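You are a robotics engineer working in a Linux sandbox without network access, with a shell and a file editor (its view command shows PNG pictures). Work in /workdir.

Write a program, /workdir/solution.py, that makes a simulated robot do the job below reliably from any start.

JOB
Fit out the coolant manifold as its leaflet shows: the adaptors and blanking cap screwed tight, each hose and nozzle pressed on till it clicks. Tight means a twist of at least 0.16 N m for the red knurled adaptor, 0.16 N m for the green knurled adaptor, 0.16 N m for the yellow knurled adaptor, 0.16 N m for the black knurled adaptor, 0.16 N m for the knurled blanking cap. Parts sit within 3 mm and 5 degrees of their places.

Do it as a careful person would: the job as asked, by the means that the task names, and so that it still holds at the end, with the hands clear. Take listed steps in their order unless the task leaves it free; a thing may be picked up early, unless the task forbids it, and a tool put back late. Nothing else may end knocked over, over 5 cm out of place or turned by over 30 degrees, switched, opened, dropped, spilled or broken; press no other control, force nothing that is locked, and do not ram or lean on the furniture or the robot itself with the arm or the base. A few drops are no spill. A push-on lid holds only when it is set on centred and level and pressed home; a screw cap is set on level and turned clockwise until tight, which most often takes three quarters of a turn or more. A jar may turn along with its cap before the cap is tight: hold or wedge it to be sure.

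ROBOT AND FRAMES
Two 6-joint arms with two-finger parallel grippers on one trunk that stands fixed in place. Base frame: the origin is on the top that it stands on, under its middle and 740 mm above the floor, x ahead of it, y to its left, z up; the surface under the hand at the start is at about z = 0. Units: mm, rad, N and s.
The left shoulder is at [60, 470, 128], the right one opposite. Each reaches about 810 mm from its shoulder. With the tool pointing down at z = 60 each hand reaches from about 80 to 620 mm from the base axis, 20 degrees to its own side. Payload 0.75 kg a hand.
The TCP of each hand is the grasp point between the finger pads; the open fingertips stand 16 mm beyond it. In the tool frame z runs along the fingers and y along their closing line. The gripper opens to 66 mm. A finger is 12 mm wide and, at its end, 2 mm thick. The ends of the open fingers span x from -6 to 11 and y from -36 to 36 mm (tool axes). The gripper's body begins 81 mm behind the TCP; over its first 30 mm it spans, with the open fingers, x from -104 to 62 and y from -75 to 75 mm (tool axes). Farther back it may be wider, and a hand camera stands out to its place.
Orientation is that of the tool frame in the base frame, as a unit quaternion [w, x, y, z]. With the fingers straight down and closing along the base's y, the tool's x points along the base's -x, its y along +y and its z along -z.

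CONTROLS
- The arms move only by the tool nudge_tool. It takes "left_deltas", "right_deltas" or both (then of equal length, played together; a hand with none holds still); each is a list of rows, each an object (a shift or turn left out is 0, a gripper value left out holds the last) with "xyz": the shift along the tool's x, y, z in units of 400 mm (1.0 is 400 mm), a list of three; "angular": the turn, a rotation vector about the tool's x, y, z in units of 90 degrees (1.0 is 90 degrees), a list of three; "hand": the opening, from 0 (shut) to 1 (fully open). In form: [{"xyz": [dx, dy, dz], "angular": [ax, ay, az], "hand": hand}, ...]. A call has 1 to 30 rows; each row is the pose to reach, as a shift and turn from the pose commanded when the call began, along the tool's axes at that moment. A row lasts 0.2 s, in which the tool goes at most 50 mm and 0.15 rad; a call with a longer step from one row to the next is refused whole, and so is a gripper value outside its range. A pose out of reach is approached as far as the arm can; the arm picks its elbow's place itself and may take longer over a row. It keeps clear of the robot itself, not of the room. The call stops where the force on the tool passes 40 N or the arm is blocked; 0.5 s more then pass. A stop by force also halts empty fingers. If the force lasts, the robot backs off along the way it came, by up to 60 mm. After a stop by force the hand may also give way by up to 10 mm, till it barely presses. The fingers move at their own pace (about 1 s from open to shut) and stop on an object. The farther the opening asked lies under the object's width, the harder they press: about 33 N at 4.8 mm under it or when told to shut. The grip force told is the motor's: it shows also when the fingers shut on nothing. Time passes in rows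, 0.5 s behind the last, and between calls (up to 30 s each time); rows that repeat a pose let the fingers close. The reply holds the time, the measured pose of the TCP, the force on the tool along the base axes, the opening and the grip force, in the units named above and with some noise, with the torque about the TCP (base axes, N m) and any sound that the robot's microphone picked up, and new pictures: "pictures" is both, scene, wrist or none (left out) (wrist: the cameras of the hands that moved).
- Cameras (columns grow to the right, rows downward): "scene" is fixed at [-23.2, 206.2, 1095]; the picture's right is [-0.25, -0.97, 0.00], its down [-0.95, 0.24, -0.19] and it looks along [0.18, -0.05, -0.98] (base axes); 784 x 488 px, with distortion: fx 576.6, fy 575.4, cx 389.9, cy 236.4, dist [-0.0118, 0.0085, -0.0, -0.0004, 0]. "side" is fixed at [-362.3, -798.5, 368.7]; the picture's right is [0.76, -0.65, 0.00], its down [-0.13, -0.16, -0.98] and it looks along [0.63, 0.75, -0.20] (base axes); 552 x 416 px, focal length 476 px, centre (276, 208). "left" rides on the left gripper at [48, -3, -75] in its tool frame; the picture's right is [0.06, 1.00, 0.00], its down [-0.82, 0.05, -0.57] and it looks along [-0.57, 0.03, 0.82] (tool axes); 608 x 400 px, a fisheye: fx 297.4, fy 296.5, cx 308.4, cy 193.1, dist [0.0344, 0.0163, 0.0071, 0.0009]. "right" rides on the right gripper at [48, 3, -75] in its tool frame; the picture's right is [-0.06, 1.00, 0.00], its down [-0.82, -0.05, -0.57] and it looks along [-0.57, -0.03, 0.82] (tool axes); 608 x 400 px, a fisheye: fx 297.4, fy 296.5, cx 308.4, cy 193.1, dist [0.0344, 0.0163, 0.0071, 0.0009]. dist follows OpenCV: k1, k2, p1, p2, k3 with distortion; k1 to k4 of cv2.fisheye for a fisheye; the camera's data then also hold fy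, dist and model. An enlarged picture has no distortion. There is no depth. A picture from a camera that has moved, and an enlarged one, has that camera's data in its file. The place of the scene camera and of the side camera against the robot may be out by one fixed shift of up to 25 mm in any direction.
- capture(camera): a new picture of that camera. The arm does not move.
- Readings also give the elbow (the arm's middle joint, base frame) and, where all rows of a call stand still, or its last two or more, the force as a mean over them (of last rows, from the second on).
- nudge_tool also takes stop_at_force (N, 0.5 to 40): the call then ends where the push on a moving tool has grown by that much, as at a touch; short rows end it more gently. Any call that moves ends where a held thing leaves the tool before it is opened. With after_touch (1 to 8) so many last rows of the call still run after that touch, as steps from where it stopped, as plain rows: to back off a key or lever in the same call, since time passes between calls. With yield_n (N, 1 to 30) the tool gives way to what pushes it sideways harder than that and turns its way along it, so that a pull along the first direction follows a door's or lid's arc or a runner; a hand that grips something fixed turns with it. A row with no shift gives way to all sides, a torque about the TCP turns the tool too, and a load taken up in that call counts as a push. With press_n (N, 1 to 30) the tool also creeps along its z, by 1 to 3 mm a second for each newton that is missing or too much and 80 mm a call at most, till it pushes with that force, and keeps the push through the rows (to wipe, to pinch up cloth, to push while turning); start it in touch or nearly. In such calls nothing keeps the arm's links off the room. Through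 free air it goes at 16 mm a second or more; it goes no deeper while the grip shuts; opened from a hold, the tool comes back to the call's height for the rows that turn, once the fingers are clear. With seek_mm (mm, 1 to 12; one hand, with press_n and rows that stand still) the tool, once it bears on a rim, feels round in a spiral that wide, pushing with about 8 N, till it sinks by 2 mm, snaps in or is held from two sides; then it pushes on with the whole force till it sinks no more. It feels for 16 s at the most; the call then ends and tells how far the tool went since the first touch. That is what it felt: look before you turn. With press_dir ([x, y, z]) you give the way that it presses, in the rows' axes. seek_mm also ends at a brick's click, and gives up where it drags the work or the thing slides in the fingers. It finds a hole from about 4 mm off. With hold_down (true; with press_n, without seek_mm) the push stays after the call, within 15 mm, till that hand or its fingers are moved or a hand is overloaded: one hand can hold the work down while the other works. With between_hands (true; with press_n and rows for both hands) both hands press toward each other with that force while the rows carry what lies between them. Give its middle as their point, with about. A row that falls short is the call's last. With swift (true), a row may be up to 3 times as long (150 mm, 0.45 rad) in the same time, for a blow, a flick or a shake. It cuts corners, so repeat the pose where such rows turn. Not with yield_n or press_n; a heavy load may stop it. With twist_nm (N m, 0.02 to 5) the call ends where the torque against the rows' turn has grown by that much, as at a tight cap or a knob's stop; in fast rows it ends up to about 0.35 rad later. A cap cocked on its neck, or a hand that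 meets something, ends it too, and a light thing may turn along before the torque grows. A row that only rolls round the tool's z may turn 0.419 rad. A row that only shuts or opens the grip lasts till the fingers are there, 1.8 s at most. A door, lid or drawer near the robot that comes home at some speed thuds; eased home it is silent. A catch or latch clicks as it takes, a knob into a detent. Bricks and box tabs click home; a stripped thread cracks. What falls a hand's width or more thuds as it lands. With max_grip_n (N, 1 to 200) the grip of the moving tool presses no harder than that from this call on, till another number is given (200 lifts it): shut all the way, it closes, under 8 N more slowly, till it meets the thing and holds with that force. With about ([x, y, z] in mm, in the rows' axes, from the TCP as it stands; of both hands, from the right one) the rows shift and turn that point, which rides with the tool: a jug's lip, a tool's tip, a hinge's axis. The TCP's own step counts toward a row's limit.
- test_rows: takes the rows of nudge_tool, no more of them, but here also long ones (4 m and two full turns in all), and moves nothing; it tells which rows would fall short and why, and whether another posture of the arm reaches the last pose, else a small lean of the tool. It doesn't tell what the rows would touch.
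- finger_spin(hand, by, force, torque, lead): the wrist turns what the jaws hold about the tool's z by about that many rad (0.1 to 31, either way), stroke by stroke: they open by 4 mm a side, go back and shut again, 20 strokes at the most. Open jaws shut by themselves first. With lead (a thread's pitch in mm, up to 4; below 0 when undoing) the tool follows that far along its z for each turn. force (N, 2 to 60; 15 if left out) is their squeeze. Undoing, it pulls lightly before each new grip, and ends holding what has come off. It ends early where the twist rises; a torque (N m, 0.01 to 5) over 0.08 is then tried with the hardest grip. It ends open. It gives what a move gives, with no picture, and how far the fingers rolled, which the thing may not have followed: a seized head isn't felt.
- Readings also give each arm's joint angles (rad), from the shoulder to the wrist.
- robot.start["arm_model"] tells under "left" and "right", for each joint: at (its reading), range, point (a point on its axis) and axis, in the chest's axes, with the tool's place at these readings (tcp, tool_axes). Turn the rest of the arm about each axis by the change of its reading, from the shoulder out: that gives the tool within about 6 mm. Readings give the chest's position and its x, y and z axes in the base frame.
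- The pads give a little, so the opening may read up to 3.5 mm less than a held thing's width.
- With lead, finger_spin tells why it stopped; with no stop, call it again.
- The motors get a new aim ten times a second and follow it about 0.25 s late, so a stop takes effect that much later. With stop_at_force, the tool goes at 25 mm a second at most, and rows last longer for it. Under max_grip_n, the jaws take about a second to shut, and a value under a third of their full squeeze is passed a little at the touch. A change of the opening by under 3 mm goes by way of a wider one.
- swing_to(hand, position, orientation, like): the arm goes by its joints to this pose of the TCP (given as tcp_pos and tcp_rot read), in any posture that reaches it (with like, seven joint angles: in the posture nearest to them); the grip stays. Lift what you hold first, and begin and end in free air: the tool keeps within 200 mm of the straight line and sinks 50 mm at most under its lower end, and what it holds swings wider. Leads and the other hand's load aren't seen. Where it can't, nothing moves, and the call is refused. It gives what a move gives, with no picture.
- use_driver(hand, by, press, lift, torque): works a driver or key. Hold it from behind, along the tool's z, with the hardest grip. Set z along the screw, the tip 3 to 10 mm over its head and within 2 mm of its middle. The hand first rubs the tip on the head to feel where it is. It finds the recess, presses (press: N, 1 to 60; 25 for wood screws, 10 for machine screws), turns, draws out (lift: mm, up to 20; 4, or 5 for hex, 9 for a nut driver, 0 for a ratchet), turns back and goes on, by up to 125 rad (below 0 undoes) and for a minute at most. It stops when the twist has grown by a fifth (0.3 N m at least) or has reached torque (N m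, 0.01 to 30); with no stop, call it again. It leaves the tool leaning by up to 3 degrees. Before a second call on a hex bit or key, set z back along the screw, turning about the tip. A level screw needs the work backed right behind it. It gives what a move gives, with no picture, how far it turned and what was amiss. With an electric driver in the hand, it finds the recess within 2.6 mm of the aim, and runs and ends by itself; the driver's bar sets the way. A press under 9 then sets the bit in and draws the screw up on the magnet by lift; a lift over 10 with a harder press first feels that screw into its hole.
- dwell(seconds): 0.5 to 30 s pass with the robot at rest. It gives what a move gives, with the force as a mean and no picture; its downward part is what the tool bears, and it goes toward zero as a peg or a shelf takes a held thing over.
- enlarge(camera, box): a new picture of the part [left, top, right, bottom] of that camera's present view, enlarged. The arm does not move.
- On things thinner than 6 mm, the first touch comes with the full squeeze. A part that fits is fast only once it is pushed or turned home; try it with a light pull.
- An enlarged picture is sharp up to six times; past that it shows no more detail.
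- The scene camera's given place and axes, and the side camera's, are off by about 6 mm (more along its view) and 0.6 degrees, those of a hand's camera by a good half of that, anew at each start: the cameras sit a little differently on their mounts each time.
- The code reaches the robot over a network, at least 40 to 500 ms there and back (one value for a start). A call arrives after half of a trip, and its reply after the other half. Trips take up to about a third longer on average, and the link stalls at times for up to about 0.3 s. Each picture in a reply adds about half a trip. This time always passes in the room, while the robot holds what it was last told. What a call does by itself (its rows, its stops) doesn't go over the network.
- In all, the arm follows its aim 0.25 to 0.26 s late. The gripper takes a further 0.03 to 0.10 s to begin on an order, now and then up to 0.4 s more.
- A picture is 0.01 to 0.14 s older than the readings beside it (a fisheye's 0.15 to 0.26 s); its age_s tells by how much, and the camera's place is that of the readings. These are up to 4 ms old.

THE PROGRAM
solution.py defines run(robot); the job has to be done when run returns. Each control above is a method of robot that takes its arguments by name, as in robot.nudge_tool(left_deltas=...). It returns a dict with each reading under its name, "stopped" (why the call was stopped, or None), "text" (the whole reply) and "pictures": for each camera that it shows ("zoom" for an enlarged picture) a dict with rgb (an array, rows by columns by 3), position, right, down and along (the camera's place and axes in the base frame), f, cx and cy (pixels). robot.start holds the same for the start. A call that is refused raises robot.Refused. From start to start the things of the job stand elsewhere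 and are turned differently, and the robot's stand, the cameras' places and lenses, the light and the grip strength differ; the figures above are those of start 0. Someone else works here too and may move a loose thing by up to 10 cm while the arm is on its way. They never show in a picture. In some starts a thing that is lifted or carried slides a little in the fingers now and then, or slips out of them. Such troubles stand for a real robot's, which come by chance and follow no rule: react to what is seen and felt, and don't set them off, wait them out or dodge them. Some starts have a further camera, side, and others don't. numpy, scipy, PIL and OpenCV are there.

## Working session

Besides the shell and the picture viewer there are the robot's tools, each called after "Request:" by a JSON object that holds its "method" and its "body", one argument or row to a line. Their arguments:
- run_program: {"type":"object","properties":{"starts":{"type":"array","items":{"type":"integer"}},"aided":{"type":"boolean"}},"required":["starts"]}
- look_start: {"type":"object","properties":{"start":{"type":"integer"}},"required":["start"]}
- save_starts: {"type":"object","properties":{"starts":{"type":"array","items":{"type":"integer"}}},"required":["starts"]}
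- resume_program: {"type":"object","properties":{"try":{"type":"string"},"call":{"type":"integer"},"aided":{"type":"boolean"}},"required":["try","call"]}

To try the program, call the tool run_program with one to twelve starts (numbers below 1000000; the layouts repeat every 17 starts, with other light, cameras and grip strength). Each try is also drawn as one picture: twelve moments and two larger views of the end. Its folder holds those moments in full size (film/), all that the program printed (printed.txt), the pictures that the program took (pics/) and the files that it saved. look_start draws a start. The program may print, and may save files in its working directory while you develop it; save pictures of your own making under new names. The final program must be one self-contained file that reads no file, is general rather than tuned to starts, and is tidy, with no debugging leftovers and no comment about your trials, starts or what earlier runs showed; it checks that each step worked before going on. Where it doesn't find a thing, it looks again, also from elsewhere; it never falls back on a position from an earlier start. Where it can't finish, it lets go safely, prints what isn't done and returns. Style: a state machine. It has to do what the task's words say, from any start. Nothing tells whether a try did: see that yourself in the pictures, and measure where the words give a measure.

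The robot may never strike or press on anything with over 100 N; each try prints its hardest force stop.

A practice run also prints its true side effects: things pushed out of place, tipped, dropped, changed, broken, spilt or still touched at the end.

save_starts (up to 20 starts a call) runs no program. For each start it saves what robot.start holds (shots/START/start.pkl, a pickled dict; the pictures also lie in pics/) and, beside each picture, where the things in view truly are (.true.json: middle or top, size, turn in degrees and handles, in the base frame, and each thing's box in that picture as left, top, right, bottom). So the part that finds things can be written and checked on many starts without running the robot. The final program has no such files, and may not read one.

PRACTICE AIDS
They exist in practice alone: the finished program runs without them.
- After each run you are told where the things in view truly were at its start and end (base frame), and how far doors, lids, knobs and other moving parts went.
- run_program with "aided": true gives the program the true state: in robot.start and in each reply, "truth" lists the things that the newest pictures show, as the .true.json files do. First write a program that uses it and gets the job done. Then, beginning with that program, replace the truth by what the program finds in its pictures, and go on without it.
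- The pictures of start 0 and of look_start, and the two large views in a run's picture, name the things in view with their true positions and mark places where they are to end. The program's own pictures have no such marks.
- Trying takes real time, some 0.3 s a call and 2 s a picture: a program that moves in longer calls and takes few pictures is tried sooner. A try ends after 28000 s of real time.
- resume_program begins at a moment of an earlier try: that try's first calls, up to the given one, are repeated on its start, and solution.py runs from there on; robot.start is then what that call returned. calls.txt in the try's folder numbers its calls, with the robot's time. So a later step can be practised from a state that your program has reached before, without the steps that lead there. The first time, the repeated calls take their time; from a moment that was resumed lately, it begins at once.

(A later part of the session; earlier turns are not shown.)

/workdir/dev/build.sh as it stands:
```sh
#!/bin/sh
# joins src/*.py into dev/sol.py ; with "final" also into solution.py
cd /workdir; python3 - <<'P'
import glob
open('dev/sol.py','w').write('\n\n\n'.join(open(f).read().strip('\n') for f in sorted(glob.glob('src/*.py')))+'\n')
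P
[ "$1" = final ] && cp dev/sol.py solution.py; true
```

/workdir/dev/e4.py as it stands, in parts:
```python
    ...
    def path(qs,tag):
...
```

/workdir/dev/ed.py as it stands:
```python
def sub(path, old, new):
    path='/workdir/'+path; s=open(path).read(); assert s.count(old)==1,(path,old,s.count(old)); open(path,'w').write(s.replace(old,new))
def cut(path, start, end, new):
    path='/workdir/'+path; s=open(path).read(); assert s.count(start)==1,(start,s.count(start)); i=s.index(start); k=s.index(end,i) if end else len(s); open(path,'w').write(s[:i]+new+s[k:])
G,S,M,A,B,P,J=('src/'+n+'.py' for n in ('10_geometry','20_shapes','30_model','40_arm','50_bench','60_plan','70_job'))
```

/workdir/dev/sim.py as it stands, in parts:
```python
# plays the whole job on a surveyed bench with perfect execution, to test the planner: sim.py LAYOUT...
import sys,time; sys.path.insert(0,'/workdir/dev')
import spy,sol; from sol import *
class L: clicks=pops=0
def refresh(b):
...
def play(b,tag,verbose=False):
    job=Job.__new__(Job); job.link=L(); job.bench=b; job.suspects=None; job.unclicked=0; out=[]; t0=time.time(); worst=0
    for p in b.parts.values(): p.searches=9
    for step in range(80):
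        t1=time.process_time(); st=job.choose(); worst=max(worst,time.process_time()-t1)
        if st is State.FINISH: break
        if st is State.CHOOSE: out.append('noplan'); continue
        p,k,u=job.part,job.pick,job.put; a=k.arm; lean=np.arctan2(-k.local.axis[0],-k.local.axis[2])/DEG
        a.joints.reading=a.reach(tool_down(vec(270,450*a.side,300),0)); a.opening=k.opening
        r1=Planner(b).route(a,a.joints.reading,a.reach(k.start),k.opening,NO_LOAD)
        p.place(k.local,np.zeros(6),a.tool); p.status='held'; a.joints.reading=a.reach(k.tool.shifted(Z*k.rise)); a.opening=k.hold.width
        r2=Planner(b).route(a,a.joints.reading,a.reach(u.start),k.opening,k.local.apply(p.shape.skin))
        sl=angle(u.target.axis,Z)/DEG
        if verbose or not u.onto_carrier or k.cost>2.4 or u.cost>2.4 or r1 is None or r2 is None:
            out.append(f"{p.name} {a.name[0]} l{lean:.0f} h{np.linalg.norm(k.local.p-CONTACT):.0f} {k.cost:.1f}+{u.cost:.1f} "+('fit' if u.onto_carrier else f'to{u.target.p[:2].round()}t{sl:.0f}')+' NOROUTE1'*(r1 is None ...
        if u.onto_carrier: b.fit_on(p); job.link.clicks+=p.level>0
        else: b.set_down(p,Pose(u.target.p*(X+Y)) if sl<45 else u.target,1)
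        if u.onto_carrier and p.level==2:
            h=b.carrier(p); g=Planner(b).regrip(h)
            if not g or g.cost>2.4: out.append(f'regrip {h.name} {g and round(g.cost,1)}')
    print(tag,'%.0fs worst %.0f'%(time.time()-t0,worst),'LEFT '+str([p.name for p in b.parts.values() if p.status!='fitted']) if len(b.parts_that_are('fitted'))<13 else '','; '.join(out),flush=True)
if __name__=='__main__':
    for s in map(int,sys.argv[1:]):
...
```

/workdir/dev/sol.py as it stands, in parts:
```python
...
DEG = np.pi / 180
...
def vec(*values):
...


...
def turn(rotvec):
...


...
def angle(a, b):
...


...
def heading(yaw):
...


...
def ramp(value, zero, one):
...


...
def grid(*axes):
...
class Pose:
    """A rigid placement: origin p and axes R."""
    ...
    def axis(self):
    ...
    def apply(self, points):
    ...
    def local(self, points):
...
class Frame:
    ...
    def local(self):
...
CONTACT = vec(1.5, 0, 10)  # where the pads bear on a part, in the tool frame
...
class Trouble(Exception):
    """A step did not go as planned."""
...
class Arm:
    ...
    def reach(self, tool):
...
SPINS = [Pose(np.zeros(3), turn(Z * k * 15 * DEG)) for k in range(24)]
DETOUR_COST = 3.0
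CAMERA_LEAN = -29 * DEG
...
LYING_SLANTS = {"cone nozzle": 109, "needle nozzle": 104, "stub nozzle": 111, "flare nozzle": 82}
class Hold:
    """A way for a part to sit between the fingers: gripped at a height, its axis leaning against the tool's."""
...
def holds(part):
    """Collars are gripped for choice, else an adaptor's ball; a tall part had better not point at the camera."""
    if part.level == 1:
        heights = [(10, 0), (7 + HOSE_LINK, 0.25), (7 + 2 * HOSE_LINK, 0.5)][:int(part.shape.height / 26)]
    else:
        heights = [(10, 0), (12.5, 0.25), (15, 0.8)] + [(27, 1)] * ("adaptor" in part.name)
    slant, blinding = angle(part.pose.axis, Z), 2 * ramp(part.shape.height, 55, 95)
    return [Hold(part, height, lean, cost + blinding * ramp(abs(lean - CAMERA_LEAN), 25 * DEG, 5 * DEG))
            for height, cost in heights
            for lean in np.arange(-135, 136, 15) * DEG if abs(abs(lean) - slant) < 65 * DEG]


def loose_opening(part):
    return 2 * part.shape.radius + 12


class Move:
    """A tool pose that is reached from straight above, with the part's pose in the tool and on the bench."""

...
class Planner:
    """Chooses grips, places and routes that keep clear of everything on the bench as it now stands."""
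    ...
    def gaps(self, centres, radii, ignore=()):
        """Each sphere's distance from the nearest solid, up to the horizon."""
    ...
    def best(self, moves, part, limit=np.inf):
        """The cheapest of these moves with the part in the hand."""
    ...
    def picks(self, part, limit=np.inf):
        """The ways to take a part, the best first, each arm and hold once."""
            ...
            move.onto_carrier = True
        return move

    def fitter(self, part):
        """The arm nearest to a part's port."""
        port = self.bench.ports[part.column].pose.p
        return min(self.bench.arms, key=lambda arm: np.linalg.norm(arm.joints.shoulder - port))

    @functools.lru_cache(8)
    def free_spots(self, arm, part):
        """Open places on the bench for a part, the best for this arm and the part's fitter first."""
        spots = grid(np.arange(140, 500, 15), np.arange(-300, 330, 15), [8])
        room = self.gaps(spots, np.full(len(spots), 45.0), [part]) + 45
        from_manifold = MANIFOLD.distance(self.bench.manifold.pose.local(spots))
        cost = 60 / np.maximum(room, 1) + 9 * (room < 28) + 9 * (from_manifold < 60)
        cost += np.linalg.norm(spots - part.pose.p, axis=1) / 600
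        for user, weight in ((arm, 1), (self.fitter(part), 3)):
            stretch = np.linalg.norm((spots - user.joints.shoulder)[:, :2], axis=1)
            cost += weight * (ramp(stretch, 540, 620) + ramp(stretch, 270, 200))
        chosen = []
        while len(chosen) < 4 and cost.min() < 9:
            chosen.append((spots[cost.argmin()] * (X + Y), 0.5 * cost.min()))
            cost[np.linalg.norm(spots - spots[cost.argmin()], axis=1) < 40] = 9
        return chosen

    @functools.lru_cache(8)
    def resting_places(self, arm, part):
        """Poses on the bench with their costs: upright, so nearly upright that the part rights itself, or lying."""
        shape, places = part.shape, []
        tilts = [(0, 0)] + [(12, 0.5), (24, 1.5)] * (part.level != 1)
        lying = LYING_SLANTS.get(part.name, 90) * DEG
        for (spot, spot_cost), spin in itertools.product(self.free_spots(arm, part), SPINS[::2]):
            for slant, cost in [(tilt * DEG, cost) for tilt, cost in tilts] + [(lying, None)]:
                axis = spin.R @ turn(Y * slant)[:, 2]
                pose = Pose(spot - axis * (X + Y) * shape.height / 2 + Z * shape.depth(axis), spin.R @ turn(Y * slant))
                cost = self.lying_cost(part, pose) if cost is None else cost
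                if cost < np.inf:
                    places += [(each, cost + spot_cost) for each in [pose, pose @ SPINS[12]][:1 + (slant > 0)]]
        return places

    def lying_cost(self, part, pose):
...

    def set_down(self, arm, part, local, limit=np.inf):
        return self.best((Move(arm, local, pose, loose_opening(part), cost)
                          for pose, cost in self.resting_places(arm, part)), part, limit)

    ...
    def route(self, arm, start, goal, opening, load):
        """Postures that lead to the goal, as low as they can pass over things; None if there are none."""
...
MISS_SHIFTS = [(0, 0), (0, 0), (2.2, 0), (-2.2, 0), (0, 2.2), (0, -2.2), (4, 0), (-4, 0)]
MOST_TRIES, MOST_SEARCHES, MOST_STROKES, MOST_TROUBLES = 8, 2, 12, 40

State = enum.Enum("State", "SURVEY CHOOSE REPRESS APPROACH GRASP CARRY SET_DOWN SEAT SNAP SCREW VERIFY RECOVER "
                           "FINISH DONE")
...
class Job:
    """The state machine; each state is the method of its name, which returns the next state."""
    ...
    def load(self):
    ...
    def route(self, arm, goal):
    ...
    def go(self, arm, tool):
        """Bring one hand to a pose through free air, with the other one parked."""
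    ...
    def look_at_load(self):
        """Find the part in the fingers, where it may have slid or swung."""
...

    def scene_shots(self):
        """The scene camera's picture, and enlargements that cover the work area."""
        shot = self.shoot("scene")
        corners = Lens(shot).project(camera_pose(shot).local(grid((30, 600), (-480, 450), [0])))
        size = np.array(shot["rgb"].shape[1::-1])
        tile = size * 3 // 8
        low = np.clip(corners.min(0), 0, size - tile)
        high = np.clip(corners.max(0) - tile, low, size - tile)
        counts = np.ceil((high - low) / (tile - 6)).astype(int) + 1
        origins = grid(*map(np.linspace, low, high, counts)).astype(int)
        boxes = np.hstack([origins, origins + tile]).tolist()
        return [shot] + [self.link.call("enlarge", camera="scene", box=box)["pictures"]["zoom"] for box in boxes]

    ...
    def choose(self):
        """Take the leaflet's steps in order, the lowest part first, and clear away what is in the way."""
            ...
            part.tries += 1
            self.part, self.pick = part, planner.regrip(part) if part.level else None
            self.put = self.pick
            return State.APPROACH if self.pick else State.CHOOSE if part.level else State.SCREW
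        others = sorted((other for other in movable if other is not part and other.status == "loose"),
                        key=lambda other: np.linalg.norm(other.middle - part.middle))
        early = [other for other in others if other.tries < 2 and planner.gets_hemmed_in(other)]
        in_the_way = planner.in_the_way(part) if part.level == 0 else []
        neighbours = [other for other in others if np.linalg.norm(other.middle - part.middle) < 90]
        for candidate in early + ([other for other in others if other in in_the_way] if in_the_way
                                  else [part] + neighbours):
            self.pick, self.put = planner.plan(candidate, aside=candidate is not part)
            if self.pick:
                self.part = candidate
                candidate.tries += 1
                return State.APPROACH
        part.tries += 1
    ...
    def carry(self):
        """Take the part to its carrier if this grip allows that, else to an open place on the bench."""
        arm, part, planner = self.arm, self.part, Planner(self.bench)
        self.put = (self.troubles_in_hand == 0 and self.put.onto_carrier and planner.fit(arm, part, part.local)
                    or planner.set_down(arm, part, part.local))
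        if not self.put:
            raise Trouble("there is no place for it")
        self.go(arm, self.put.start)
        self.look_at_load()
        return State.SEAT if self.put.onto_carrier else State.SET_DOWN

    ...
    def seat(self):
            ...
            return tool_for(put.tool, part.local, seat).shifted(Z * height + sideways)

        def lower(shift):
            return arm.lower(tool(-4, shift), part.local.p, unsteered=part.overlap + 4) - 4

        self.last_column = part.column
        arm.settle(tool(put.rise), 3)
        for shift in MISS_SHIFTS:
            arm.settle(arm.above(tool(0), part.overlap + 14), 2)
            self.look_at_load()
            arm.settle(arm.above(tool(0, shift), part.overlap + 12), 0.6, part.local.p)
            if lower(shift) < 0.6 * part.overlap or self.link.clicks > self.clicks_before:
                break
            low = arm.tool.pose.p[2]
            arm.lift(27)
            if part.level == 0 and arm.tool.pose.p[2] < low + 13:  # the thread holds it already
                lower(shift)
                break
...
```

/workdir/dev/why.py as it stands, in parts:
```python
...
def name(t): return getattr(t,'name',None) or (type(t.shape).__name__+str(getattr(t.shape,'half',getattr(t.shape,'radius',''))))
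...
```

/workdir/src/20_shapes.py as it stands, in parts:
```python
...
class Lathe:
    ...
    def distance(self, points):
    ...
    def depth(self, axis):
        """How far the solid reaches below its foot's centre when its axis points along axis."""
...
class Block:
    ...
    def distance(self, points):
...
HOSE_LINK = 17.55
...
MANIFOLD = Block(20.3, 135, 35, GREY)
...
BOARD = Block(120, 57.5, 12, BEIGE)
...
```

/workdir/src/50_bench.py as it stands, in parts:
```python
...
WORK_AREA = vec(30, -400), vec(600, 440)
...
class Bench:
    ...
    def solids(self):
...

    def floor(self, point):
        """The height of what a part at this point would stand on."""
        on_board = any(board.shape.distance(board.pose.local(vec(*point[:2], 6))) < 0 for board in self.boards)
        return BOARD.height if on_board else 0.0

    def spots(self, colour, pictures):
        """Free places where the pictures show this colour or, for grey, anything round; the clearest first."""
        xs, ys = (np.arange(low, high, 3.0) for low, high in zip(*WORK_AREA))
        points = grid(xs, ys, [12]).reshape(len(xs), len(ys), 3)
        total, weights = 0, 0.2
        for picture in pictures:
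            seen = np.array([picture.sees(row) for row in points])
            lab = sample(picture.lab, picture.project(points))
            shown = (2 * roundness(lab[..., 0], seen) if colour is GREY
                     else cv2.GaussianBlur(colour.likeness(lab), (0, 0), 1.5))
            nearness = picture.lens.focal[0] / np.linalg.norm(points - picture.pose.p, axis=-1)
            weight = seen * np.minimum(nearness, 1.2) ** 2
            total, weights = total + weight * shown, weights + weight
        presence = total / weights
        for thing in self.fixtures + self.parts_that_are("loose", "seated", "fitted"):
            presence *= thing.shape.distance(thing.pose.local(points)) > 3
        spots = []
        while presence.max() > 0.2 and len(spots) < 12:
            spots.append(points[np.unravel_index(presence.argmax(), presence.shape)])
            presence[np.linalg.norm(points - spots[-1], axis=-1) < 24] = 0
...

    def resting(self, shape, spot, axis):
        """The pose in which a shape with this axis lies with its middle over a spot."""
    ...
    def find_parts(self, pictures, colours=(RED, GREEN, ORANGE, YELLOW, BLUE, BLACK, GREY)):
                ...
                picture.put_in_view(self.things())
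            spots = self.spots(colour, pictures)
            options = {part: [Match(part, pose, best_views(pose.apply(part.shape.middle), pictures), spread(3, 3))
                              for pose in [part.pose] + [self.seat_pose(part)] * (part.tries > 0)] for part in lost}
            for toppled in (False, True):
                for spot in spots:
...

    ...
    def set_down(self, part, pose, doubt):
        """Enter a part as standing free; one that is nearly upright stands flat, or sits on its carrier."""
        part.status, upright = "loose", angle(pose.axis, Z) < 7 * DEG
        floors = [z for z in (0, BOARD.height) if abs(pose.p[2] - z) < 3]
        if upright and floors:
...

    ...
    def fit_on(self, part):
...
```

```bash
cd /workdir; cat > /tmp/e6.py <<'E'
import sys; sys.path.insert(0,'/workdir/dev')
from ed import *
sub(J,'''    def scene_shots(self):''','''    def check_hold(self):
        self.look_at_load()
        if angle(self.part.local.axis, self.put.local.axis) > 15 * DEG:
            raise Trouble("it has swung in the fingers")

    def scene_shots(self):''')
sub(J,'''        self.go(arm, self.put.start)
        self.look_at_load()''','''        self.go(arm, self.put.start)
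        self.check_hold()''')
sub(J,'''part.overlap + 14), 2)
            self.look_at_load()''','''part.overlap + 14), 2)
            self.check_hold()''')
E
python3 /tmp/e6.py; dev/build.sh; cat > dev/simodd.py <<'E'
# planner test: one part in an odd pose at random places; everything before it fitted. simodd.py NAME SLANT N [layouts]
import sys; sys.path.insert(0,'/workdir/dev')
from sim import *
def one(layout,name,slant,rng):
    b,truth=spy.load(f'/workdir/benches/b{layout}.gz'); refresh(b); p=b.parts[name]
    job=Job.__new__(Job); job.link=L(); job.bench=b; job.suspects=None; job.unclicked=0; out=[]
    for q in sorted(b.parts.values(),key=lambda q:q.level):
        q.searches=9; q.alarms=0
        if q is not p and q.level<=p.level: b.fit_on(q); job.link.clicks+=q.level>0
    while True:
        spot=b.manifold.pose.p+vec(rng.uniform(-150,170),rng.uniform(-260,220),0); yaw=rng.uniform(0,7)
        pose=b.resting(p.shape,spot,heading(yaw)*np.sin(slant*DEG)+Z*np.cos(slant*DEG))
        pts=pose.apply(p.shape.skin); gap=Planner(b).gaps(pts,np.zeros(len(pts)),[p]).min()
        if gap>-.3: break
    b.set_down(p,pose,1)
    for step in range(30):
        if p.status=='fitted' or p.tries>=MOST_TRIES: break
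        st=job.choose()
        if st is State.FINISH: break
        if st is State.CHOOSE: out.append('noplan'); continue
        q,k,u=job.part,job.pick,job.put; a=k.arm; lean=np.arctan2(-k.local.axis[0],-k.local.axis[2])/DEG; sl=angle(u.target.axis,Z)/DEG
        out.append(('' if q is p else q.name+' ')+f"{a.name[0]} l{lean:.0f} h{np.linalg.norm(k.local.p-CONTACT):.0f} {k.cost:.1f}+{u.cost:.1f} "+('fit' if u.onto_carrier else f't{sl:.0f}'))
        if u.onto_carrier: b.fit_on(q); job.link.clicks+=q.level>0
        else: b.set_down(q,Pose(u.target.p*(X+Y)) if sl<45 else u.target,1)
    print('OK  ' if p.status=='fitted' else 'FAIL',layout,name,slant,(spot-b.manifold.pose.p)[:2].round(),'yaw%.0f gap%.0f'%(yaw/DEG,MANIFOLD.distance(b.manifold.pose.local(pts)).min()),'; '.join(out).replace('noplan; '*3,'NNN '),flush=True)
    return p.status=='fitted'
if __name__=='__main__':
    rng=np.random.default_rng(int(sys.argv[4]) if len(sys.argv)>4 else 0)
    for i in range(int(sys.argv[3])): one(rng.integers(17),sys.argv[1],float(sys.argv[2]),rng)
E
export OMP_NUM_THREADS=1 OPENBLAS_NUM_THREADS=1; (timeout 550 python3 dev/simodd.py "blanking cap" 180 14 > /tmp/a.txt 2>&1 & timeout 550 python3 dev/simodd.py "blanking cap" 90 14 > /tmp/b.txt 2>&1; wait); cat /tmp/a.txt /tmp/b.txt
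```

```text
FAIL 14 blanking cap 180.0 [ -64. -240.] yaw7 gap101 stub nozzle r l-0 h12 1.2+0.6 t0; NNN NNN noplan; noplan
OK   10 blanking cap 180.0 [83.  1.] yaw375 gap50 r l135 h10 2.3+8.5 t90; l l-45 h10 1.8+1.6 fit
OK   4 blanking cap 180.0 [-149.  152.] yaw13 gap116 stub nozzle r l-0 h10 0.8+0.6 t0; l l135 h10 1.9+8.3 t90; l l45 h10 1.7+1.6 fit
FAIL 13 blanking cap 180.0 [  83. -176.] yaw346 gap64 longest hose r l-0 h25 0.5+0.7 t0; NNN NNN noplan; noplan
FAIL 0 blanking cap 180.0 [-54. -57.] yaw11 gap21 NNN NNN noplan; noplan
OK   9 blanking cap 180.0 [-110.   62.] yaw260 gap77 l l135 h10 1.9+8.3 t90; l l45 h10 1.7+1.6 fit
OK   4 blanking cap 180.0 [-27. 219.] yaw393 gap71 stub nozzle r l-0 h10 0.8+0.6 t0; l l135 h10 5.3+8.4 t90; l l45 h10 1.7+1.6 fit
OK   10 blanking cap 180.0 [ -26. -195.] yaw289 gap48 r l135 h10 5.3+8.5 t90; l l-45 h10 1.8+1.6 fit
OK   14 blanking cap 180.0 [-51. -27.] yaw357 gap18 stub nozzle r l-0 h12 1.2+0.6 t0; l l135 h10 1.9+8.5 t90; l l45 h10 1.7+1.6 fit
FAIL 8 blanking cap 180.0 [149. -88.] yaw229 gap115 needle nozzle r l-0 h15 1.8+0.5 t0; short hose r l-15 h10 0.8+0.9 t0; short hose r l-0 h10 0.2+0.4 t0; short hose r l-0 h10 0.2+0.4 t0; short hose r l-0 h10 0.2+0.4 t0; short hose r l-0 h10 0.2+0.4 t0; short hose r l-0 h10 0.2+0.4 t0; short hose r l-0 h10 0.2+0.4 t0; short hose r l-0 h10 0.2+0.4 t0; NNN NNN noplan; noplan
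FAIL 4 blanking cap 180.0 [ 40. -98.] yaw157 gap6 stub nozzle r l-0 h10 0.8+0.6 t0; NNN NNN noplan; noplan
FAIL 5 blanking cap 180.0 [ 135. -151.] yaw250 gap103 needle nozzle l l-15 h10 0.6+0.9 t0; NNN NNN noplan; noplan
FAIL 0 blanking cap 180.0 [ 130. -232.] yaw135 gap134 longest hose r l-0 h25 0.5+0.6 t0; NNN NNN noplan; noplan
OK   1 blanking cap 180.0 [-102.  -44.] yaw319 gap69 l l135 h10 2.2+8.3 t90; l l-45 h10 1.8+1.6 fit
OK   14 blanking cap 90.0 [ -64. -240.] yaw7 gap99 stub nozzle r l-0 h12 1.2+0.6 t0; r l-45 h10 2.7+1.6 fit
OK   10 blanking cap 90.0 [83.  1.] yaw375 gap51 r l-90 h10 2.8+6.9 t90; r l-45 h10 1.8+1.6 fit
OK   4 blanking cap 90.0 [-149.  152.] yaw13 gap117 stub nozzle r l-0 h10 0.8+0.6 t0; l l-45 h10 1.8+1.6 fit
OK   13 blanking cap 90.0 [  83. -176.] yaw346 gap65 r l75 h15 5.0+4.0 t24; l l-0 h10 0.2+0.0 fit
OK   0 blanking cap 90.0 [-54. -57.] yaw11 gap22 r l90 h10 0.3+7.9 t90; l l-60 h10 1.1+3.0 t24; l l-0 h10 0.2+0.0 fit
OK   9 blanking cap 90.0 [-110.   62.] yaw260 gap76 l l45 h10 1.7+1.6 fit
OK   4 blanking cap 90.0 [-27. 219.] yaw393 gap69 stub nozzle r l-0 h10 0.8+0.6 t0; l l45 h10 2.1+1.6 fit
OK   10 blanking cap 90.0 [-42. -72.] yaw357 gap12 r l90 h10 0.7+6.8 t90; l l-45 h10 1.8+1.6 fit
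OK   4 blanking cap 90.0 [  49. -220.] yaw334 gap74 stub nozzle r l-0 h10 0.8+0.6 t0; r l45 h10 5.3+1.6 fit
OK   3 blanking cap 90.0 [ 102. -145.] yaw352 gap74 r l105 h10 1.3+7.2 t90; l l-45 h10 1.8+1.6 fit
OK   1 blanking cap 90.0 [ -42. -188.] yaw181 gap43 short hose r l-0 h10 1.2+0.5 t0; r l45 h10 2.1+1.8 fit
FAIL 0 blanking cap 90.0 [ 105. -149.] yaw21 gap72 longest hose r l-0 h25 0.5+0.6 t0; NNN NNN noplan; noplan
OK   9 blanking cap 90.0 [-54.  63.] yaw80 gap20 l l75 h10 2.8+3.8 t24; l l-0 h10 0.2+0.0 fit
OK   6 blanking cap 90.0 [151. -85.] yaw42 gap116 needle nozzle l l15 h12 1.1+0.8 t0; r l120 h10 3.5+7.8 t90; l l-45 h10 1.8+1.6 fit
```

```bash
cd /workdir; ls -d runs/0[23]*_* | wc -l; grep -H -A3 "left the tool\|left the fingers" runs/0[123]*/log.txt | grep -v "reply\|RECOVER\|PRINT" | cut -c1-170 | head -40; grep -h -c "" /dev/null; for f in $(grep -l "left the tool\|left the fingers" runs/0[123]*/log.txt); do echo $f; grep -A14 "TROUBLE.*\(left the tool\|left the fingers\)" $f | grep "PRINT\|found\|plan" | cut -c1-200; done
```

```text
48
runs/023_start0/log.txt-[118 217] TROUBLE stopped in row 5 (left hand): the arm was blocked (hand on something outside); the commanded pose is now the measured one
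--
--
runs/030_start3/log.txt:[128 276] TROUBLE stopped in row 1 (left hand): the held thing left the tool; the commanded pose is now the measured one
runs/030_start3/log.txt-[130 280] SURVEY 
runs/030_start3/log.txt-[167 349]  found [('red adaptor', 'lost', 0.91, 6)]
--
runs/031_start35/log.txt:[287 555] TROUBLE stopped in row 9 (left hand): the held thing left the tool; the commanded pose is now the measured one
runs/031_start35/log.txt-[289 559] SURVEY 
runs/031_start35/log.txt-[326 625]  found [('long hose', 'loose', 0.89, 89)]
--
runs/031_start35/log.txt:[335 674] TROUBLE stopped in row 8 (left hand): the held thing left the tool; the commanded pose is now the measured one
runs/031_start35/log.txt-[337 678] SURVEY 
runs/031_start35/log.txt-[374 743]  found [('long hose', 'loose', 0.89, 89)]
--
runs/031_start39/log.txt:[223 377] TROUBLE stopped in row 8 (left hand): the held thing left the tool; the commanded pose is now the measured one
runs/031_start39/log.txt-[225 382] SURVEY 
runs/031_start39/log.txt-[262 453]  found [('stub nozzle', 'loose', 0.94, 116)]
--
runs/033_start46/log.txt:[563 888] TROUBLE stopped in row 4 (right hand): the held thing left the tool; the commanded pose is now the measured one
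runs/033_start46/log.txt-[565 894] SURVEY 
runs/033_start46/log.txt-[603 969]  found [('short hose', 'loose', 0.83, 91)]
--
runs/033_start53/log.txt:[165 284] TROUBLE stopped in row 23 (left hand): the held thing left the tool; the commanded pose is now the measured one
runs/033_start53/log.txt-[167 288] SURVEY 
runs/033_start53/log.txt-[204 360]  found [('green adaptor', 'loose', 0.8, 94)]
0
runs/023_start0/log.txt
runs/030_start3/log.txt
[128 276] PRINT seat, red adaptor: stopped in row 1 (left hand): the held thing left the tool; the commanded pose is now the measured one
[167 349]  found [('red adaptor', 'lost', 0.91, 6)]
[204 446]  found [('red adaptor', 'lost', 0.91, 6)]
[204 446]  plan green adaptor left at [401.1 365.8  -0.1] tilt 0 lean -0 h 10 open 46.0 cost 0.9 0.7 fit
runs/031_start35/log.txt
[287 555] PRINT screw, green adaptor: stopped in row 9 (left hand): the held thing left the tool; the commanded pose is now the measured one
[326 625]  found [('long hose', 'loose', 0.89, 89)]
[335 674] PRINT screw, green adaptor: stopped in row 8 (left hand): the held thing left the tool; the commanded pose is now the measured one
[374 743]  found [('long hose', 'loose', 0.89, 89)]
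[374 743]  plan blanking cap left at [169.  248.8  -0.2] tilt 0 lean -0 h 10 open 46.0 cost 0.2 0.0 fit
runs/031_start39/log.txt
[223 377] PRINT grasp, blanking cap: stopped in row 8 (left hand): the held thing left the tool; the commanded pose is now the measured one
[262 453]  found [('stub nozzle', 'loose', 0.94, 116)]
[262 453]  plan blanking cap left at [171.9 208.1  -0.7] tilt 0 lean -0 h 10 open 46.0 cost 0.2 0.0 fit
runs/033_start46/log.txt
[563 888] PRINT screw, yellow adaptor: stopped in row 4 (right hand): the held thing left the tool; the commanded pose is now the measured one
[603 969]  found [('short hose', 'loose', 0.83, 91)]
runs/033_start53/log.txt
[165 284] PRINT carry, green adaptor: stopped in row 23 (left hand): the held thing left the tool; the commanded pose is now the measured one
[204 360]  found [('green adaptor', 'loose', 0.8, 94)]
[204 360]  plan green adaptor right at [431.5 159.2  14.2] tilt 94 lean -45 h 10 open 46.0 cost 2.9 1.6 fit
```

```bash
cd /workdir; cat > /tmp/e7.py <<'E'
import sys; sys.path.insert(0,'/workdir/dev')
from ed import *
cut(P,'''    if part.level == 1:
        heights''','''def loose_opening''','''    slant, blinding = angle(part.pose.axis, Z), 2 * ramp(part.shape.height, 55, 95)
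    if part.level == 1:
        heights = [(10, 0), (7 + HOSE_LINK, 0.25), (7 + 2 * HOSE_LINK, 0.5)][:int(part.shape.height / 26)]
    else:
        heights = [(10, 0), (12.5, 0.25), (15, 0.8)] + [(27, 1)] * ("adaptor" in part.name)
        heights += [(6.5, 0.3)] * int(slant > 130 * DEG)
    return [Hold(part, height, lean, cost + blinding * ramp(abs(lean - CAMERA_LEAN), 25 * DEG, 5 * DEG))
            for height, cost in heights
            for lean in np.arange(-165, 181, 15) * DEG if abs(abs(lean) - slant) < 65 * DEG]


''')
cut(P,'''    @functools.lru_cache(8)
    def resting_places''','''    def set_down(self, arm''','''    @functools.lru_cache(8)
    def resting_places(self, arm, part):
        """Poses on the bench with their costs: upright, so nearly upright that the part rights itself, or toppled."""
        shape, places = part.shape, []
        slants = [(0, 0)] + [(12, 0.5), (24, 1.5)] * (part.level != 1) + [(LYING_SLANTS.get(part.name, 90), None)]
        slants += [(180, None)] * int(angle(part.pose.axis, Z) > 150 * DEG and shape.r[-1] > 6)
        for (spot, spot_cost), spin, (slant, cost) in itertools.product(self.free_spots(arm, part), SPINS[::2], slants):
            axes = spin.R @ turn(Y * slant * DEG)
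            pose = Pose(spot - axes[:, 2] * (X + Y) * shape.height / 2 + Z * shape.depth(axes[:, 2]), axes)
            cost = self.toppled_cost(part, pose) if cost is None else cost
            if cost < np.inf:
                places += [(each, cost + spot_cost) for each in [pose, pose @ SPINS[12]][:1 + (slant > 0)]]
        return places

    def toppled_cost(self, part, pose):
        """What it would cost to take a part that lies so in a hold that can stand it up, or at least lay it down."""
        if self.gaps(pose.apply(part.shape.skin), np.zeros(len(part.shape.skin)), [part]).min() < 12:
            return np.inf
        leans = (135,) if pose.axis[2] < -0.9 else (60, 75) if part.level == 2 else (45,)
        next_holds = [Hold(part, 10, sign * lean * DEG, lean / 12 - 2) for lean in leans for sign in (-1, 1)]
        move = self.best((Move(self.fitter(part), hold.local, pose @ spin, loose_opening(part), hold.cost)
                          for hold in next_holds for spin in SPINS[::12]), part)
        return DETOUR_COST + part.tries + move.cost if move else np.inf

''')
sub(J,'''        neighbours = [other for other in others if np.linalg.norm(other.middle - part.middle) < 90]''','''        neighbours = [other for other in others if other.tries < 2 and np.linalg.norm(other.middle - part.middle) < 90]''')
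E
python3 /tmp/e7.py; dev/build.sh; export OMP_NUM_THREADS=1 OPENBLAS_NUM_THREADS=1; (timeout 550 python3 dev/simodd.py "blanking cap" 180 14 > /tmp/a.txt 2>&1 & (timeout 250 python3 dev/simodd.py "flare nozzle" 180 7;  timeout 250 python3 dev/simodd.py "stub nozzle" 180 7 1) > /tmp/b.txt 2>&1; wait); cat /tmp/a.txt /tmp/b.txt
```

```text
OK   14 blanking cap 180.0 [ -64. -240.] yaw7 gap101 stub nozzle r l-0 h12 1.2+0.6 t0; r l-120 h6 4.4+7.8 t90; l l-45 h10 1.8+1.6 fit
OK   10 blanking cap 180.0 [83.  1.] yaw375 gap50 r l135 h6 2.1+8.5 t90; l l-45 h10 1.8+1.6 fit
OK   4 blanking cap 180.0 [-149.  152.] yaw13 gap116 stub nozzle r l-0 h10 0.8+0.6 t0; l l135 h10 1.9+8.3 t90; l l45 h10 1.7+1.6 fit
OK   13 blanking cap 180.0 [  83. -176.] yaw346 gap64 r l-165 h6 0.9+15.4 t180; l l135 h10 1.9+9.4 t90; l l-45 h10 1.8+1.9 fit
FAIL 0 blanking cap 180.0 [-54. -57.] yaw11 gap21 l l180 h6 0.5+15.5 t180; cone nozzle l l-0 h10 0.2+0.5 t0; l l180 h10 0.3+16.8 t180; l l180 h10 0.3+17.8 t180; l l180 h10 0.3+18.8 t180; l l180 h10 0.3+19.8 t180; l l180 h10 0.3+20.8 t180; l l180 h10 0.3+21.8 t180; l l180 h10 0.3+22.8 t180
OK   9 blanking cap 180.0 [-110.   62.] yaw260 gap77 l l135 h10 1.9+8.3 t90; l l45 h10 1.7+1.6 fit
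OK   4 blanking cap 180.0 [-27. 219.] yaw393 gap71 stub nozzle r l-0 h10 0.8+0.6 t0; l l135 h6 2.7+8.4 t90; l l45 h10 1.7+1.6 fit
OK   10 blanking cap 180.0 [ -26. -195.] yaw289 gap48 r l135 h6 2.7+8.5 t90; l l-45 h10 1.8+1.6 fit
OK   14 blanking cap 180.0 [-51. -27.] yaw357 gap18 stub nozzle r l-0 h12 1.2+0.6 t0; l l135 h10 1.9+8.5 t90; l l45 h10 1.7+1.6 fit
OK   8 blanking cap 180.0 [149. -88.] yaw229 gap115 needle nozzle r l-0 h15 1.8+0.5 t0; l l-135 h7 3.5+8.5 t90; l l-45 h10 1.8+1.6 fit
OK   4 blanking cap 180.0 [ 40. -98.] yaw157 gap6 stub nozzle r l-0 h10 0.8+0.6 t0; r l180 h6 1.1+14.6 t180; l l135 h10 1.9+11.1 t90; l l45 h10 1.7+1.6 fit
OK   5 blanking cap 180.0 [ 135. -151.] yaw250 gap103 needle nozzle l l-15 h10 0.6+0.9 t0; r l180 h10 0.6+14.8 t180; r l135 h10 1.9+10.7 t90; l l-45 h10 2.5+1.6 fit
OK   0 blanking cap 180.0 [ 130. -232.] yaw135 gap134 r l-120 h6 4.4+13.1 t90; l l-45 h10 6.0+1.5 fit
OK   1 blanking cap 180.0 [-102.  -44.] yaw319 gap69 l l135 h10 2.2+8.3 t90; l l-45 h10 1.8+1.6 fit
OK   14 flare nozzle 180.0 [ -64. -240.] yaw7 gap100 r l135 h10 1.5+9.1 t82; l l-45 h10 1.5+1.6 fit
OK   10 flare nozzle 180.0 [83.  1.] yaw375 gap49 l l-120 h10 2.5+8.4 t82; l l-60 h10 0.6+2.6 t12; r l-0 h10 0.2+0.1 fit
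OK   4 flare nozzle 180.0 [-149.  152.] yaw13 gap115 l l135 h10 1.5+9.1 t82; l l45 h10 1.2+1.6 fit
OK   13 flare nozzle 180.0 [  83. -176.] yaw346 gap63 r l135 h10 1.6+9.2 t82; r l45 h10 1.2+1.6 fit
OK   0 flare nozzle 180.0 [-54. -57.] yaw11 gap20 l l-120 h10 2.5+8.5 t82; l l-60 h10 0.6+2.6 t12; l l-0 h10 0.2+0.1 fit
OK   9 flare nozzle 180.0 [-110.   62.] yaw260 gap76 l l135 h10 1.5+9.0 t82; l l45 h10 1.2+1.6 fit
OK   4 flare nozzle 180.0 [-27. 219.] yaw393 gap71 l l135 h10 1.5+9.2 t82; l l45 h10 1.2+1.6 fit
OK   8 stub nozzle 180.0 [ 154. -191.] yaw380 gap134 r l135 h10 1.7+9.2 t111; r l-60 h10 2.1+2.6 t12; r l-0 h10 0.2+0.2 fit
OK   8 stub nozzle 180.0 [-50. -57.] yaw332 gap20 r l-150 h10 1.0+9.7 t111; r l-60 h10 2.1+2.6 t12; r l-0 h10 0.2+0.2 fit
OK   4 stub nozzle 180.0 [  26. -247.] yaw302 gap102 r l135 h10 1.9+9.2 t111; r l-60 h10 2.1+2.6 t12; r l-0 h10 0.2+0.2 fit
OK   6 stub nozzle 180.0 [-53. -42.] yaw54 gap22 l l135 h10 1.7+9.1 t111; r l-60 h10 2.1+2.6 t12; r l-0 h10 0.2+0.2 fit
OK   6 stub nozzle 180.0 [ -85. -134.] yaw301 gap54 r l-150 h10 1.1+9.7 t111; r l-60 h10 2.1+2.6 t12; r l-0 h10 0.2+0.2 fit
OK   6 stub nozzle 180.0 [-60. -27.] yaw393 gap29 l l135 h10 1.7+9.0 t111; r l-60 h10 2.1+2.6 t12; r l-0 h10 0.2+0.2 fit
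OK   12 stub nozzle 180.0 [82. -0.] yaw111 gap51 l l135 h10 1.7+9.2 t111; l l75 h10 1.3+3.8 t24; r l-0 h10 0.2+0.2 fit
```

```bash
cd /workdir; cat > /tmp/e8.py <<'E'
import sys; sys.path.insert(0,'/workdir/dev')
from ed import *
sub(P,'''        leans = (135,) if pose.axis[2] < -0.9 else (60, 75) if part.level == 2 else (45,)
        next_holds = [Hold(part, 10, sign * lean * DEG, lean / 12 - 2) for lean in leans for sign in (-1, 1)]
''','''        leans = {135: 20} if pose.axis[2] < -0.9 else {60: 3, 75: 4.25} if part.level == 2 else {45: 1.75}
        next_holds = [Hold(part, 10, sign * lean * DEG, cost) for lean, cost in leans.items() for sign in (-1, 1)]
''')
sub(B,'''    def floor(self, point):
        """The height of what a part at this point would stand on."""
        on_board = any(board.shape.distance(board.pose.local(vec(*point[:2], 6))) < 0 for board in self.boards)
        return BOARD.height if on_board else 0.0

    def spots(self, colour, pictures):
        """Free places where the pictures show this colour or, for grey, anything round; the clearest first."""
        xs, ys = (np.arange(low, high, 3.0) for low, high in zip(*WORK_AREA))
        points = grid(xs, ys, [12]).reshape(len(xs), len(ys), 3)
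''','''    def floor(self, point):
        """The height of what a part at this point would stand on."""
        on_board = any(board.shape.distance(board.pose.local(vec(*point[:2], 6))) < 0 for board in self.boards)
        return MANIFOLD.height if point[2] > MANIFOLD.height else BOARD.height if on_board else 0.0

    def spots(self, colour, pictures, on_manifold=False):
        """Free places where the pictures show this colour or, for grey, anything round; the clearest first."""
        xs, ys = (np.arange(low, high, 3.0) for low, high in zip(*WORK_AREA))
        points = grid(xs, ys, [12 + MANIFOLD.height * on_manifold]).reshape(len(xs), len(ys), 3)
''')
sub(B,'''        presence = total / weights
''','''        presence = total / weights
        if on_manifold:
            presence *= MANIFOLD.distance(self.manifold.pose.local(points)) < 14
''')
sub(B,'''            spots = self.spots(colour, pictures)
''','''            spots = self.spots(colour, pictures)
            if any(part.tries for part in lost if part.searches):
                spots = self.spots(colour, pictures, on_manifold=True)[:2] + spots
''')
sub(B,'''        floors = [z for z in (0, BOARD.height) if abs(pose.p[2] - z) < 3]''','''        floors = [z for z in (0, BOARD.height, MANIFOLD.height) if abs(pose.p[2] - z) < 3]''')
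sub(J,'''MOST_TRIES, MOST_SEARCHES, MOST_STROKES, MOST_TROUBLES = 8, 2, 12, 40''','''MOST_TRIES, MOST_SEARCHES, MOST_STROKES, MOST_TROUBLES = 10, 3, 12, 40''')
E
python3 /tmp/e8.py; dev/build.sh; cat > /tmp/odd.sh <<'E'
cd /workdir; export OMP_NUM_THREADS=1 OPENBLAS_NUM_THREADS=1
(i=0; for p in "red adaptor" "black adaptor" "blanking cap" "longest hose" "short hose" "medium hose"; do i=$((i+1)); python3 dev/simodd.py "$p" 90 8 $i; done > /tmp/a.txt 2>&1) &
(python3 dev/simodd.py "long hose" 90 8 11; python3 dev/simodd.py "cone nozzle" 109 8 12; python3 dev/simodd.py "needle nozzle" 104 8 13;  python3 dev/simodd.py "stub nozzle" 111 8 14; python3 dev/simodd.py "flare nozzle" 82 8 15; python3 dev/simodd.py "green adaptor" 90 8 16;) > /tmp/b.txt 2>&1; wait
E
sh /tmp/odd.sh; cat /tmp/a.txt /tmp/b.txt | grep -c OK; cat /tmp/a.txt /tmp/b.txt | awk '{n=gsub(/;/,";"); if ($1!="OK" || n>2) print}' | cut -c1-330
```

```text
91
FAIL 6 red adaptor 90.0 [164. 202.] yaw291 gap146 needle nozzle l l15 h12 1.1+0.8 t0; NNN NNN NNN noplan
FAIL 2 short hose 90.0 [-134.  220.] yaw262 gap127 NNN NNN NNN noplan
FAIL 14 long hose 90.0 [-37.  24.] yaw94 gap3 stub nozzle r l-0 h12 1.2+0.6 t0; NNN NNN NNN noplan
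FAIL 16 cone nozzle 109.0 [ 62. 114.] yaw81 gap29 NNN NNN NNN noplan
FAIL 14 needle nozzle 104.0 [-125.  194.] yaw246 gap113 NNN NNN NNN noplan
```

```bash
cd /workdir; cat > /tmp/why.py <<'E'
import sys; sys.path.insert(0,'/workdir/dev')
from sim import *
np.set_printoptions(precision=0,suppress=True)
for layout,name,slant,d,yaw in [(6,'red adaptor',90,(164,202),291),(2,'short hose',90,(-134,220),262),(14,'long hose',90,(-37,24),94),(16,'cone nozzle',109,(62,114),81),(14,'needle nozzle',104,(-125,194),246)]:
    b,truth=spy.load(f'/workdir/benches/b{layout}.gz'); refresh(b); p=b.parts[name]
    for q in sorted(b.parts.values(),key=lambda q:q.level):
        if q is not p and q.level<=p.level: b.fit_on(q)
    spot=b.manifold.pose.p+vec(*d,0); b.set_down(p,b.resting(p.shape,spot,heading(yaw*DEG)*np.sin(slant*DEG)+Z*np.cos(slant*DEG)),1)
    P=Planner(b); pts=p.pose.apply(p.shape.skin)
    near=[(getattr(t,'name',None) or ('%s h%.0f'%(type(t.shape).__name__,t.shape.height)),round(float(t.shape.distance(t.pose.local(pts)).min()))) for t in b.solids() if t is not p]
    print(layout,name,p.middle,'near',sorted(near,key=lambda x:x[1])[:4])
    for k in list(P.picks(p))[:5]:
        u=P.set_down(k.arm,p,k.local); print('   ',k.arm.name,'lean %.0f cost %.1f'%(np.arctan2(-k.local.axis[0],-k.local.axis[2])/DEG,k.cost),'set_down',u and round(u.cost,1),'route',u and bool(P.route(k.arm,k.arm.reach(k.start),k.arm.reach(u.start),k.opening,k.local.apply(p.shape.skin))),'spots',[s[0][:2] for s in P.free_spots(k.arm,p)])
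E
python3 /tmp/why.py
```

```text
6 red adaptor [504. 221.  13.] near [('Block h300', 0), ('Block h12', 60), ('Lathe h7', 84), ('Lathe h7', 96)]
2 short hose [209. 243.  11.] near [('Block h12', 7), ('Lathe h7', 31), ('Lathe h7', 49), ('Lathe h7', 91)]
14 long hose [304.  97.  11.] near [('Block h35', 3), ('Lathe h18', 25), ('Lathe h18', 28), ('blanking cap', 29)]
16 cone nozzle [400. 134.   9.] near [('Block h6', 7), ('Block h35', 29), ('Block h12', 37), ('Lathe h18', 45)]
14 needle nozzle [216. 267.   8.] near [('Block h12', 0), ('Lathe h7', 26), ('Lathe h7', 45), ('Lathe h7', 83)]
```

```bash
cd /workdir; cat dev/pops.py | head -30; python3 dev/pops.py runs/033_* | cut -c1-420 | head -40; grep -n -A32 "plan needle" runs/033_start48/log.txt | cut -c1-210 | sed -n 12,60p
```

```text
import sys,re
for run in sys.argv[1:]:
    out=''
    for l in open(run+'/log.txt'):
        n=int(re.match(r'\[(\d+)',l)[1]) if l[0]=='[' else 0
        m=re.search(r'plan (\w+) (hose|nozzle) (\w).*lean (-?\d+)',l)
        if m: cur=f'\n  {m[1]:7s} {m[3]} l{m[4]:3s} {"RE" if rep else "  "}'; shown=False
        if '] REPRESS' in l: rep=True
        elif '] CHOOSE' in l: rep=False
        m=re.search(r'\] ([A-Z_]{4,})',l)
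        if m: st=m[1]
        if 'heard' in l and ('pop' in l or 'snap' in l):
            if not shown: out+=cur; shown=True
            out+=f" {st[:4]}{n}:{l.split('heard:')[1].strip()}"
        if 'lower' in l and st=='SEAT' and 'shown' in dir() and shown: out+=' '+re.sub(r'\s+',' ',l.split('lower')[1].strip())[:22]+'..'+re.sub(r'\s+',' ',l.strip())[-42:]+f'@{n}'
    print(run,'\n'.join(x for x in out.split('\n') if 'pop' in x or re.match(r'  (cone|needle|flare|stub)',x)))
runs/033_start46   flare   r l-0     SEAT1033:snap, pop n12 [-0.1 -0.1 6.3] ax...5 18.7 12.2 11.7 6.6 6.6 6.5 6.2 6.2 6.2]@1038
  needle  l l-0     SEAT1097:pop n8 [-0.4 1.6 0.6] ax0...[29.4 25.8 19.8 13.9 11.2 8.4 7.2 4.5 0.6]@1097 SNAP1098:snap
  stub    r l-0     SEAT1150:pop SEAT1152:snap n9 [1. 0.9 8.4] ax1.1 ..8 23.3 20.2 14.1 11.4 9.3 8.3 8.3 8.2 8.4]@1155
  cone    l l30     SEAT1208:pop SEAT1210:snap n10 [ 1.7 -2.2 6.8] ax...9 18.3 14.2 10.1 8.5 6.9 6.7 6.6 6.6 6.7]@1214
  longest l l15  RE GRAS1235:snap SNAP1240:pop
runs/033_start47   flare   r l-15    SEAT711:snap, pop n10 [1.3 0.5 7.2] ax0....9 23.3 14.2 12.4 10.5 8.4 8.2 7. 6.9 7. ]@713
  needle  l l-0     SEAT881:pop SEAT883:snap n10 [ 0.4 -0.1 -1.1] a..2 19.1 14.1 12.6 7.3 7.1 5.7 2.6 1.5 -0.5]@883
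  stub    r l-0     SEAT935:pop SEAT937:snap n10 [0.2 0.2 6.4] ax0...4.1 17.4 12.4 11.3 7.9 7.4 6.1 6.1 6. 6.1]@940
  cone    l l-30    SEAT997:pop SEAT999:snap n9 [-0.5 -0.6 5.8] ax0..7 25.6 18.7 12.4 12.2 9.4 7.7 6.2 6.2 6.2]@1001
runs/033_start48   flare   l l-30    SEAT701:snap, pop n10 [-0.9 0.7 7.1] ax0.. 22.9 18.7 13.2 13.1 12.6 8.5 7.1 6.9 7.1]@703
  needle  r l-45    SEAT777:pop SEAT779:snap SEAT780:snap, pop n15 [0.3 0.6 2.5] ax0... 11.5 7.9 8.2 4.4 4.4 4.2 4.1 3.7 2.7 2.7]@781
  stub    r l-0     SEAT852:pop SEAT854:snap n10 [-1. 0. 6.9] ax0.5..3.9 22.5 17. 12.5 8.6 8.5 7.4 7.4 7.4 7.4]@857
  cone    l l-0     SEAT965:snap, pop n11 [ 0.3 -1. 4.7] ax0..4 24. 19.6 14. 11. 6.5 6.4 5.1 5. 4.8 4.9]@968
runs/033_start49   flare   l l-0     SEAT667:snap, pop n10 [-0.3 0.3 7.5] ax0..6. 24.4 16.8 15. 10.7 9.2 7.7 7.4 7.3 7.5]@670
  needle  l l-0     SEAT728:pop SEAT731:snap n10 [-0.4 0.2 3.1] ax0.. 21.3 15.7 12.5 9.5 5.9 4.2 4.1 3. 3. 3. ]@733
  stub    r l-15    SEAT793:snap, pop n10 [0.4 0.8 9. ] ax0...2 25.1 20.5 17.4 13.2 9.8 9.7 9.7 8.6 8.8]@794
  cone    l l-0     SEAT854:snap, pop n10 [-0.6 0.7 5.2] ax0..6.7 19.9 16.6 11.6 9.4 7. 6.5 5.5 5.2 5.3]@856
runs/033_start50   flare   l l-15    SEAT805:snap SEAT807:pop n11 [ 0.1 -1. 7. ] ax0..5.3 19.2 14. 10.5 10.3 8. 7.9 7.2 7.2 7. ]@807
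  needle  l l-0     SEAT874:pop SEAT877:snap n12 [ 1.4 -1.5 1.1] ax.. 14.6 8.6 8.1 4.3 3.3 2.6 1.3 1.3 1.2 1.2]@880
  stub    r l-0     SEAT940:snap, pop n9 [-0.3 -0.3 7.6] ax1...4 23.6 19.4 15.6 10.9 9.1 9. 7.7 7.7 7.7]@942
  cone    r l-45    SEAT998:pop SEAT999:snap n13 [0.3 1.4 4.4] ax0... 11.6 11.4 9. 8.1 6.2 5.7 4.5 4.5 4.5 4.4]@1002
runs/033_start53   flare   l l15     SEAT777:snap, pop n11 [ 0.6 -0.1 6.6] ax..24.5 16.9 14.1 10.1 8.1 8. 7. 6.9 6.7 6.7]@780
  needle  r l-30    SEAT841:pop SEAT843:snap n12 [0.6 1.8 4.7] ax0... 19.3 11.8 11.6 9.8 6.5 6.4 5. 5. 4.9 4.9]@846
  stub    r l-0     SEAT906:pop SEAT908:snap n10 [-0.6 1.2 7.4] ax2..4.4 24.3 18. 16.4 11.8 9. 8.2 8.1 7.8 7.7]@911
  cone    l l-0     SEAT972:snap SEAT974:pop n10 [0.4 0.2 6.4] ax1...3.2 18.8 13.9 9.3 8.6 7.2 7.2 6.4 6.4 6.5]@976
runs/033_start54   flare   r l-0     SEAT627:snap n11 [-1.4 0.3 6.8] ax0..23.6 20.1 16. 11.1 9. 7.8 7.7 6.6 6.6 6.6]@629
  needle  l l-15    SEAT672:pop SEAT674:snap, snap n10 [1.7 0.5 0.7] ax0...3.3 20.3 12.8 9.1 7.9 6.4 5.7 1.6 1.5 0.9]@674
  stub    l l30     SEAT724:snap SEAT725:pop n13 [ 1.7 -0.3 4.9] ax... 17.2 16. 11.9 8.2 6.6 6.4 5.5 5. 5. 5.1]@727
  cone    l l-45    SEAT786:snap, pop n10 [-1.4 -1.2 6.7] ax..6.6 22.2 17. 11.1 10.1 8. 7.9 6.6 6.6 6.6]@788
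runs/033_start57   flare   r l-0     SEAT682:snap, pop n11 [-1. 0.3 6. ] ax0...4.9 16.4 13. 11.6 9.5 7.6 6.7 6.3 6.3 6.4]@685
  needle  l l-0     SEAT740:pop n9 [-0.3 0.7 -0. ] ax2...8 24.4 20.6 13.2 11.6 7.2 7. 3.5 2.6 0.4]@742 SNAP743:snap
  stub    r l-15    SEAT798:snap, pop n9 [ 0.2 -0.4 9.5] ax1...2 21.8 16.8 12. 11.7 11.6 10.1 10.1 10.1]@800
  cone    r l45     SEAT853:pop SEAT857:snap n15 [-0.2 2.6 4.3] ax0.. 13.3 9.3 7.4 6.1 5.7 5.6 4.6 4.6 4.6 4.5]@860
308-[753 1198] CARRY needle nozzle
309-[756 1206]   look v0.73 s0.77 inhand [-4.6 -0.2 16.2] d[-0.5 -0.2  0.2] ax[39.4  0.9] err[ 0.1 -0.  -1.6] tilt 1.0/2 z180 
310-[756 1206] SEAT needle nozzle
311-[757 1208]   settle3 n1 [ -0.8   2.4 -11.2] -> [ 0.  -1.7 -1.6] ax0.3
312-[759 1210]   settle2 n2 [ 0.1 -1.3 23.5] -> [ 0.2 -0.2  1.3] ax0.4
313-[760 1210]   look v0.75 s0.77 inhand [-4.7 -0.3 16.3] d[-0.1 -0.1  0.1] ax[39.3  1. ] err[ 0.1 -0.3 -1.7] tilt 2.6/1 z168 
314-[766 1216]   settle0.6 n6 [0.8 0.5 3.9] -> [0.5 0.2 6.1] ax1.3
315-[777 1226]    reply  heard: pop
316-[779 1228]    reply  heard: snap
317-[780 1228]    reply  heard: snap, pop
318-[781 1229]   lower n15 [0.3 0.6 2.5] ax0.9 [30.7 30.9 29.6 27.2 21.9 15.9 11.5  7.9  8.2  4.4  4.4  4.2  4.1  3.7  2.7  2.7]
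319-[781 1229] SNAP needle nozzle
320-[784 1235] VERIFY needle nozzle
321-[785 1235]   look v1.00 s0.77 err[-0.1  0.  -0.5] tilt 0.6/0 z142 
322-[785 1235] CHOOSE  real 1800
323-[785 1235] REPRESS 
324-[785 1235]  plan medium hose left at [340.3 127.1  65. ] tilt 0 lean 30 h 10 open 41.5 cost 1.1 1.1 fit
325-[785 1235] APPROACH medium hose
326-[790 1253]   settle1.5 n1 [-3.2 -1.9 -3.4] -> [-0.  -0.3 -2.1] ax0.6
327-[791 1253]   look v0.04 s0.87 err[-0.   0.3  0.3] tilt 0.0/0 z95 
328-[793 1258]   settle1.5 n2 [-0.3 -1.9 97.7] -> [ 0.5 -0.1 -0.7] ax0.2
329-[794 1258]   look v0.69 s0.88 err[0.1 0.5 0.2] tilt 0.0/0 z95 
```

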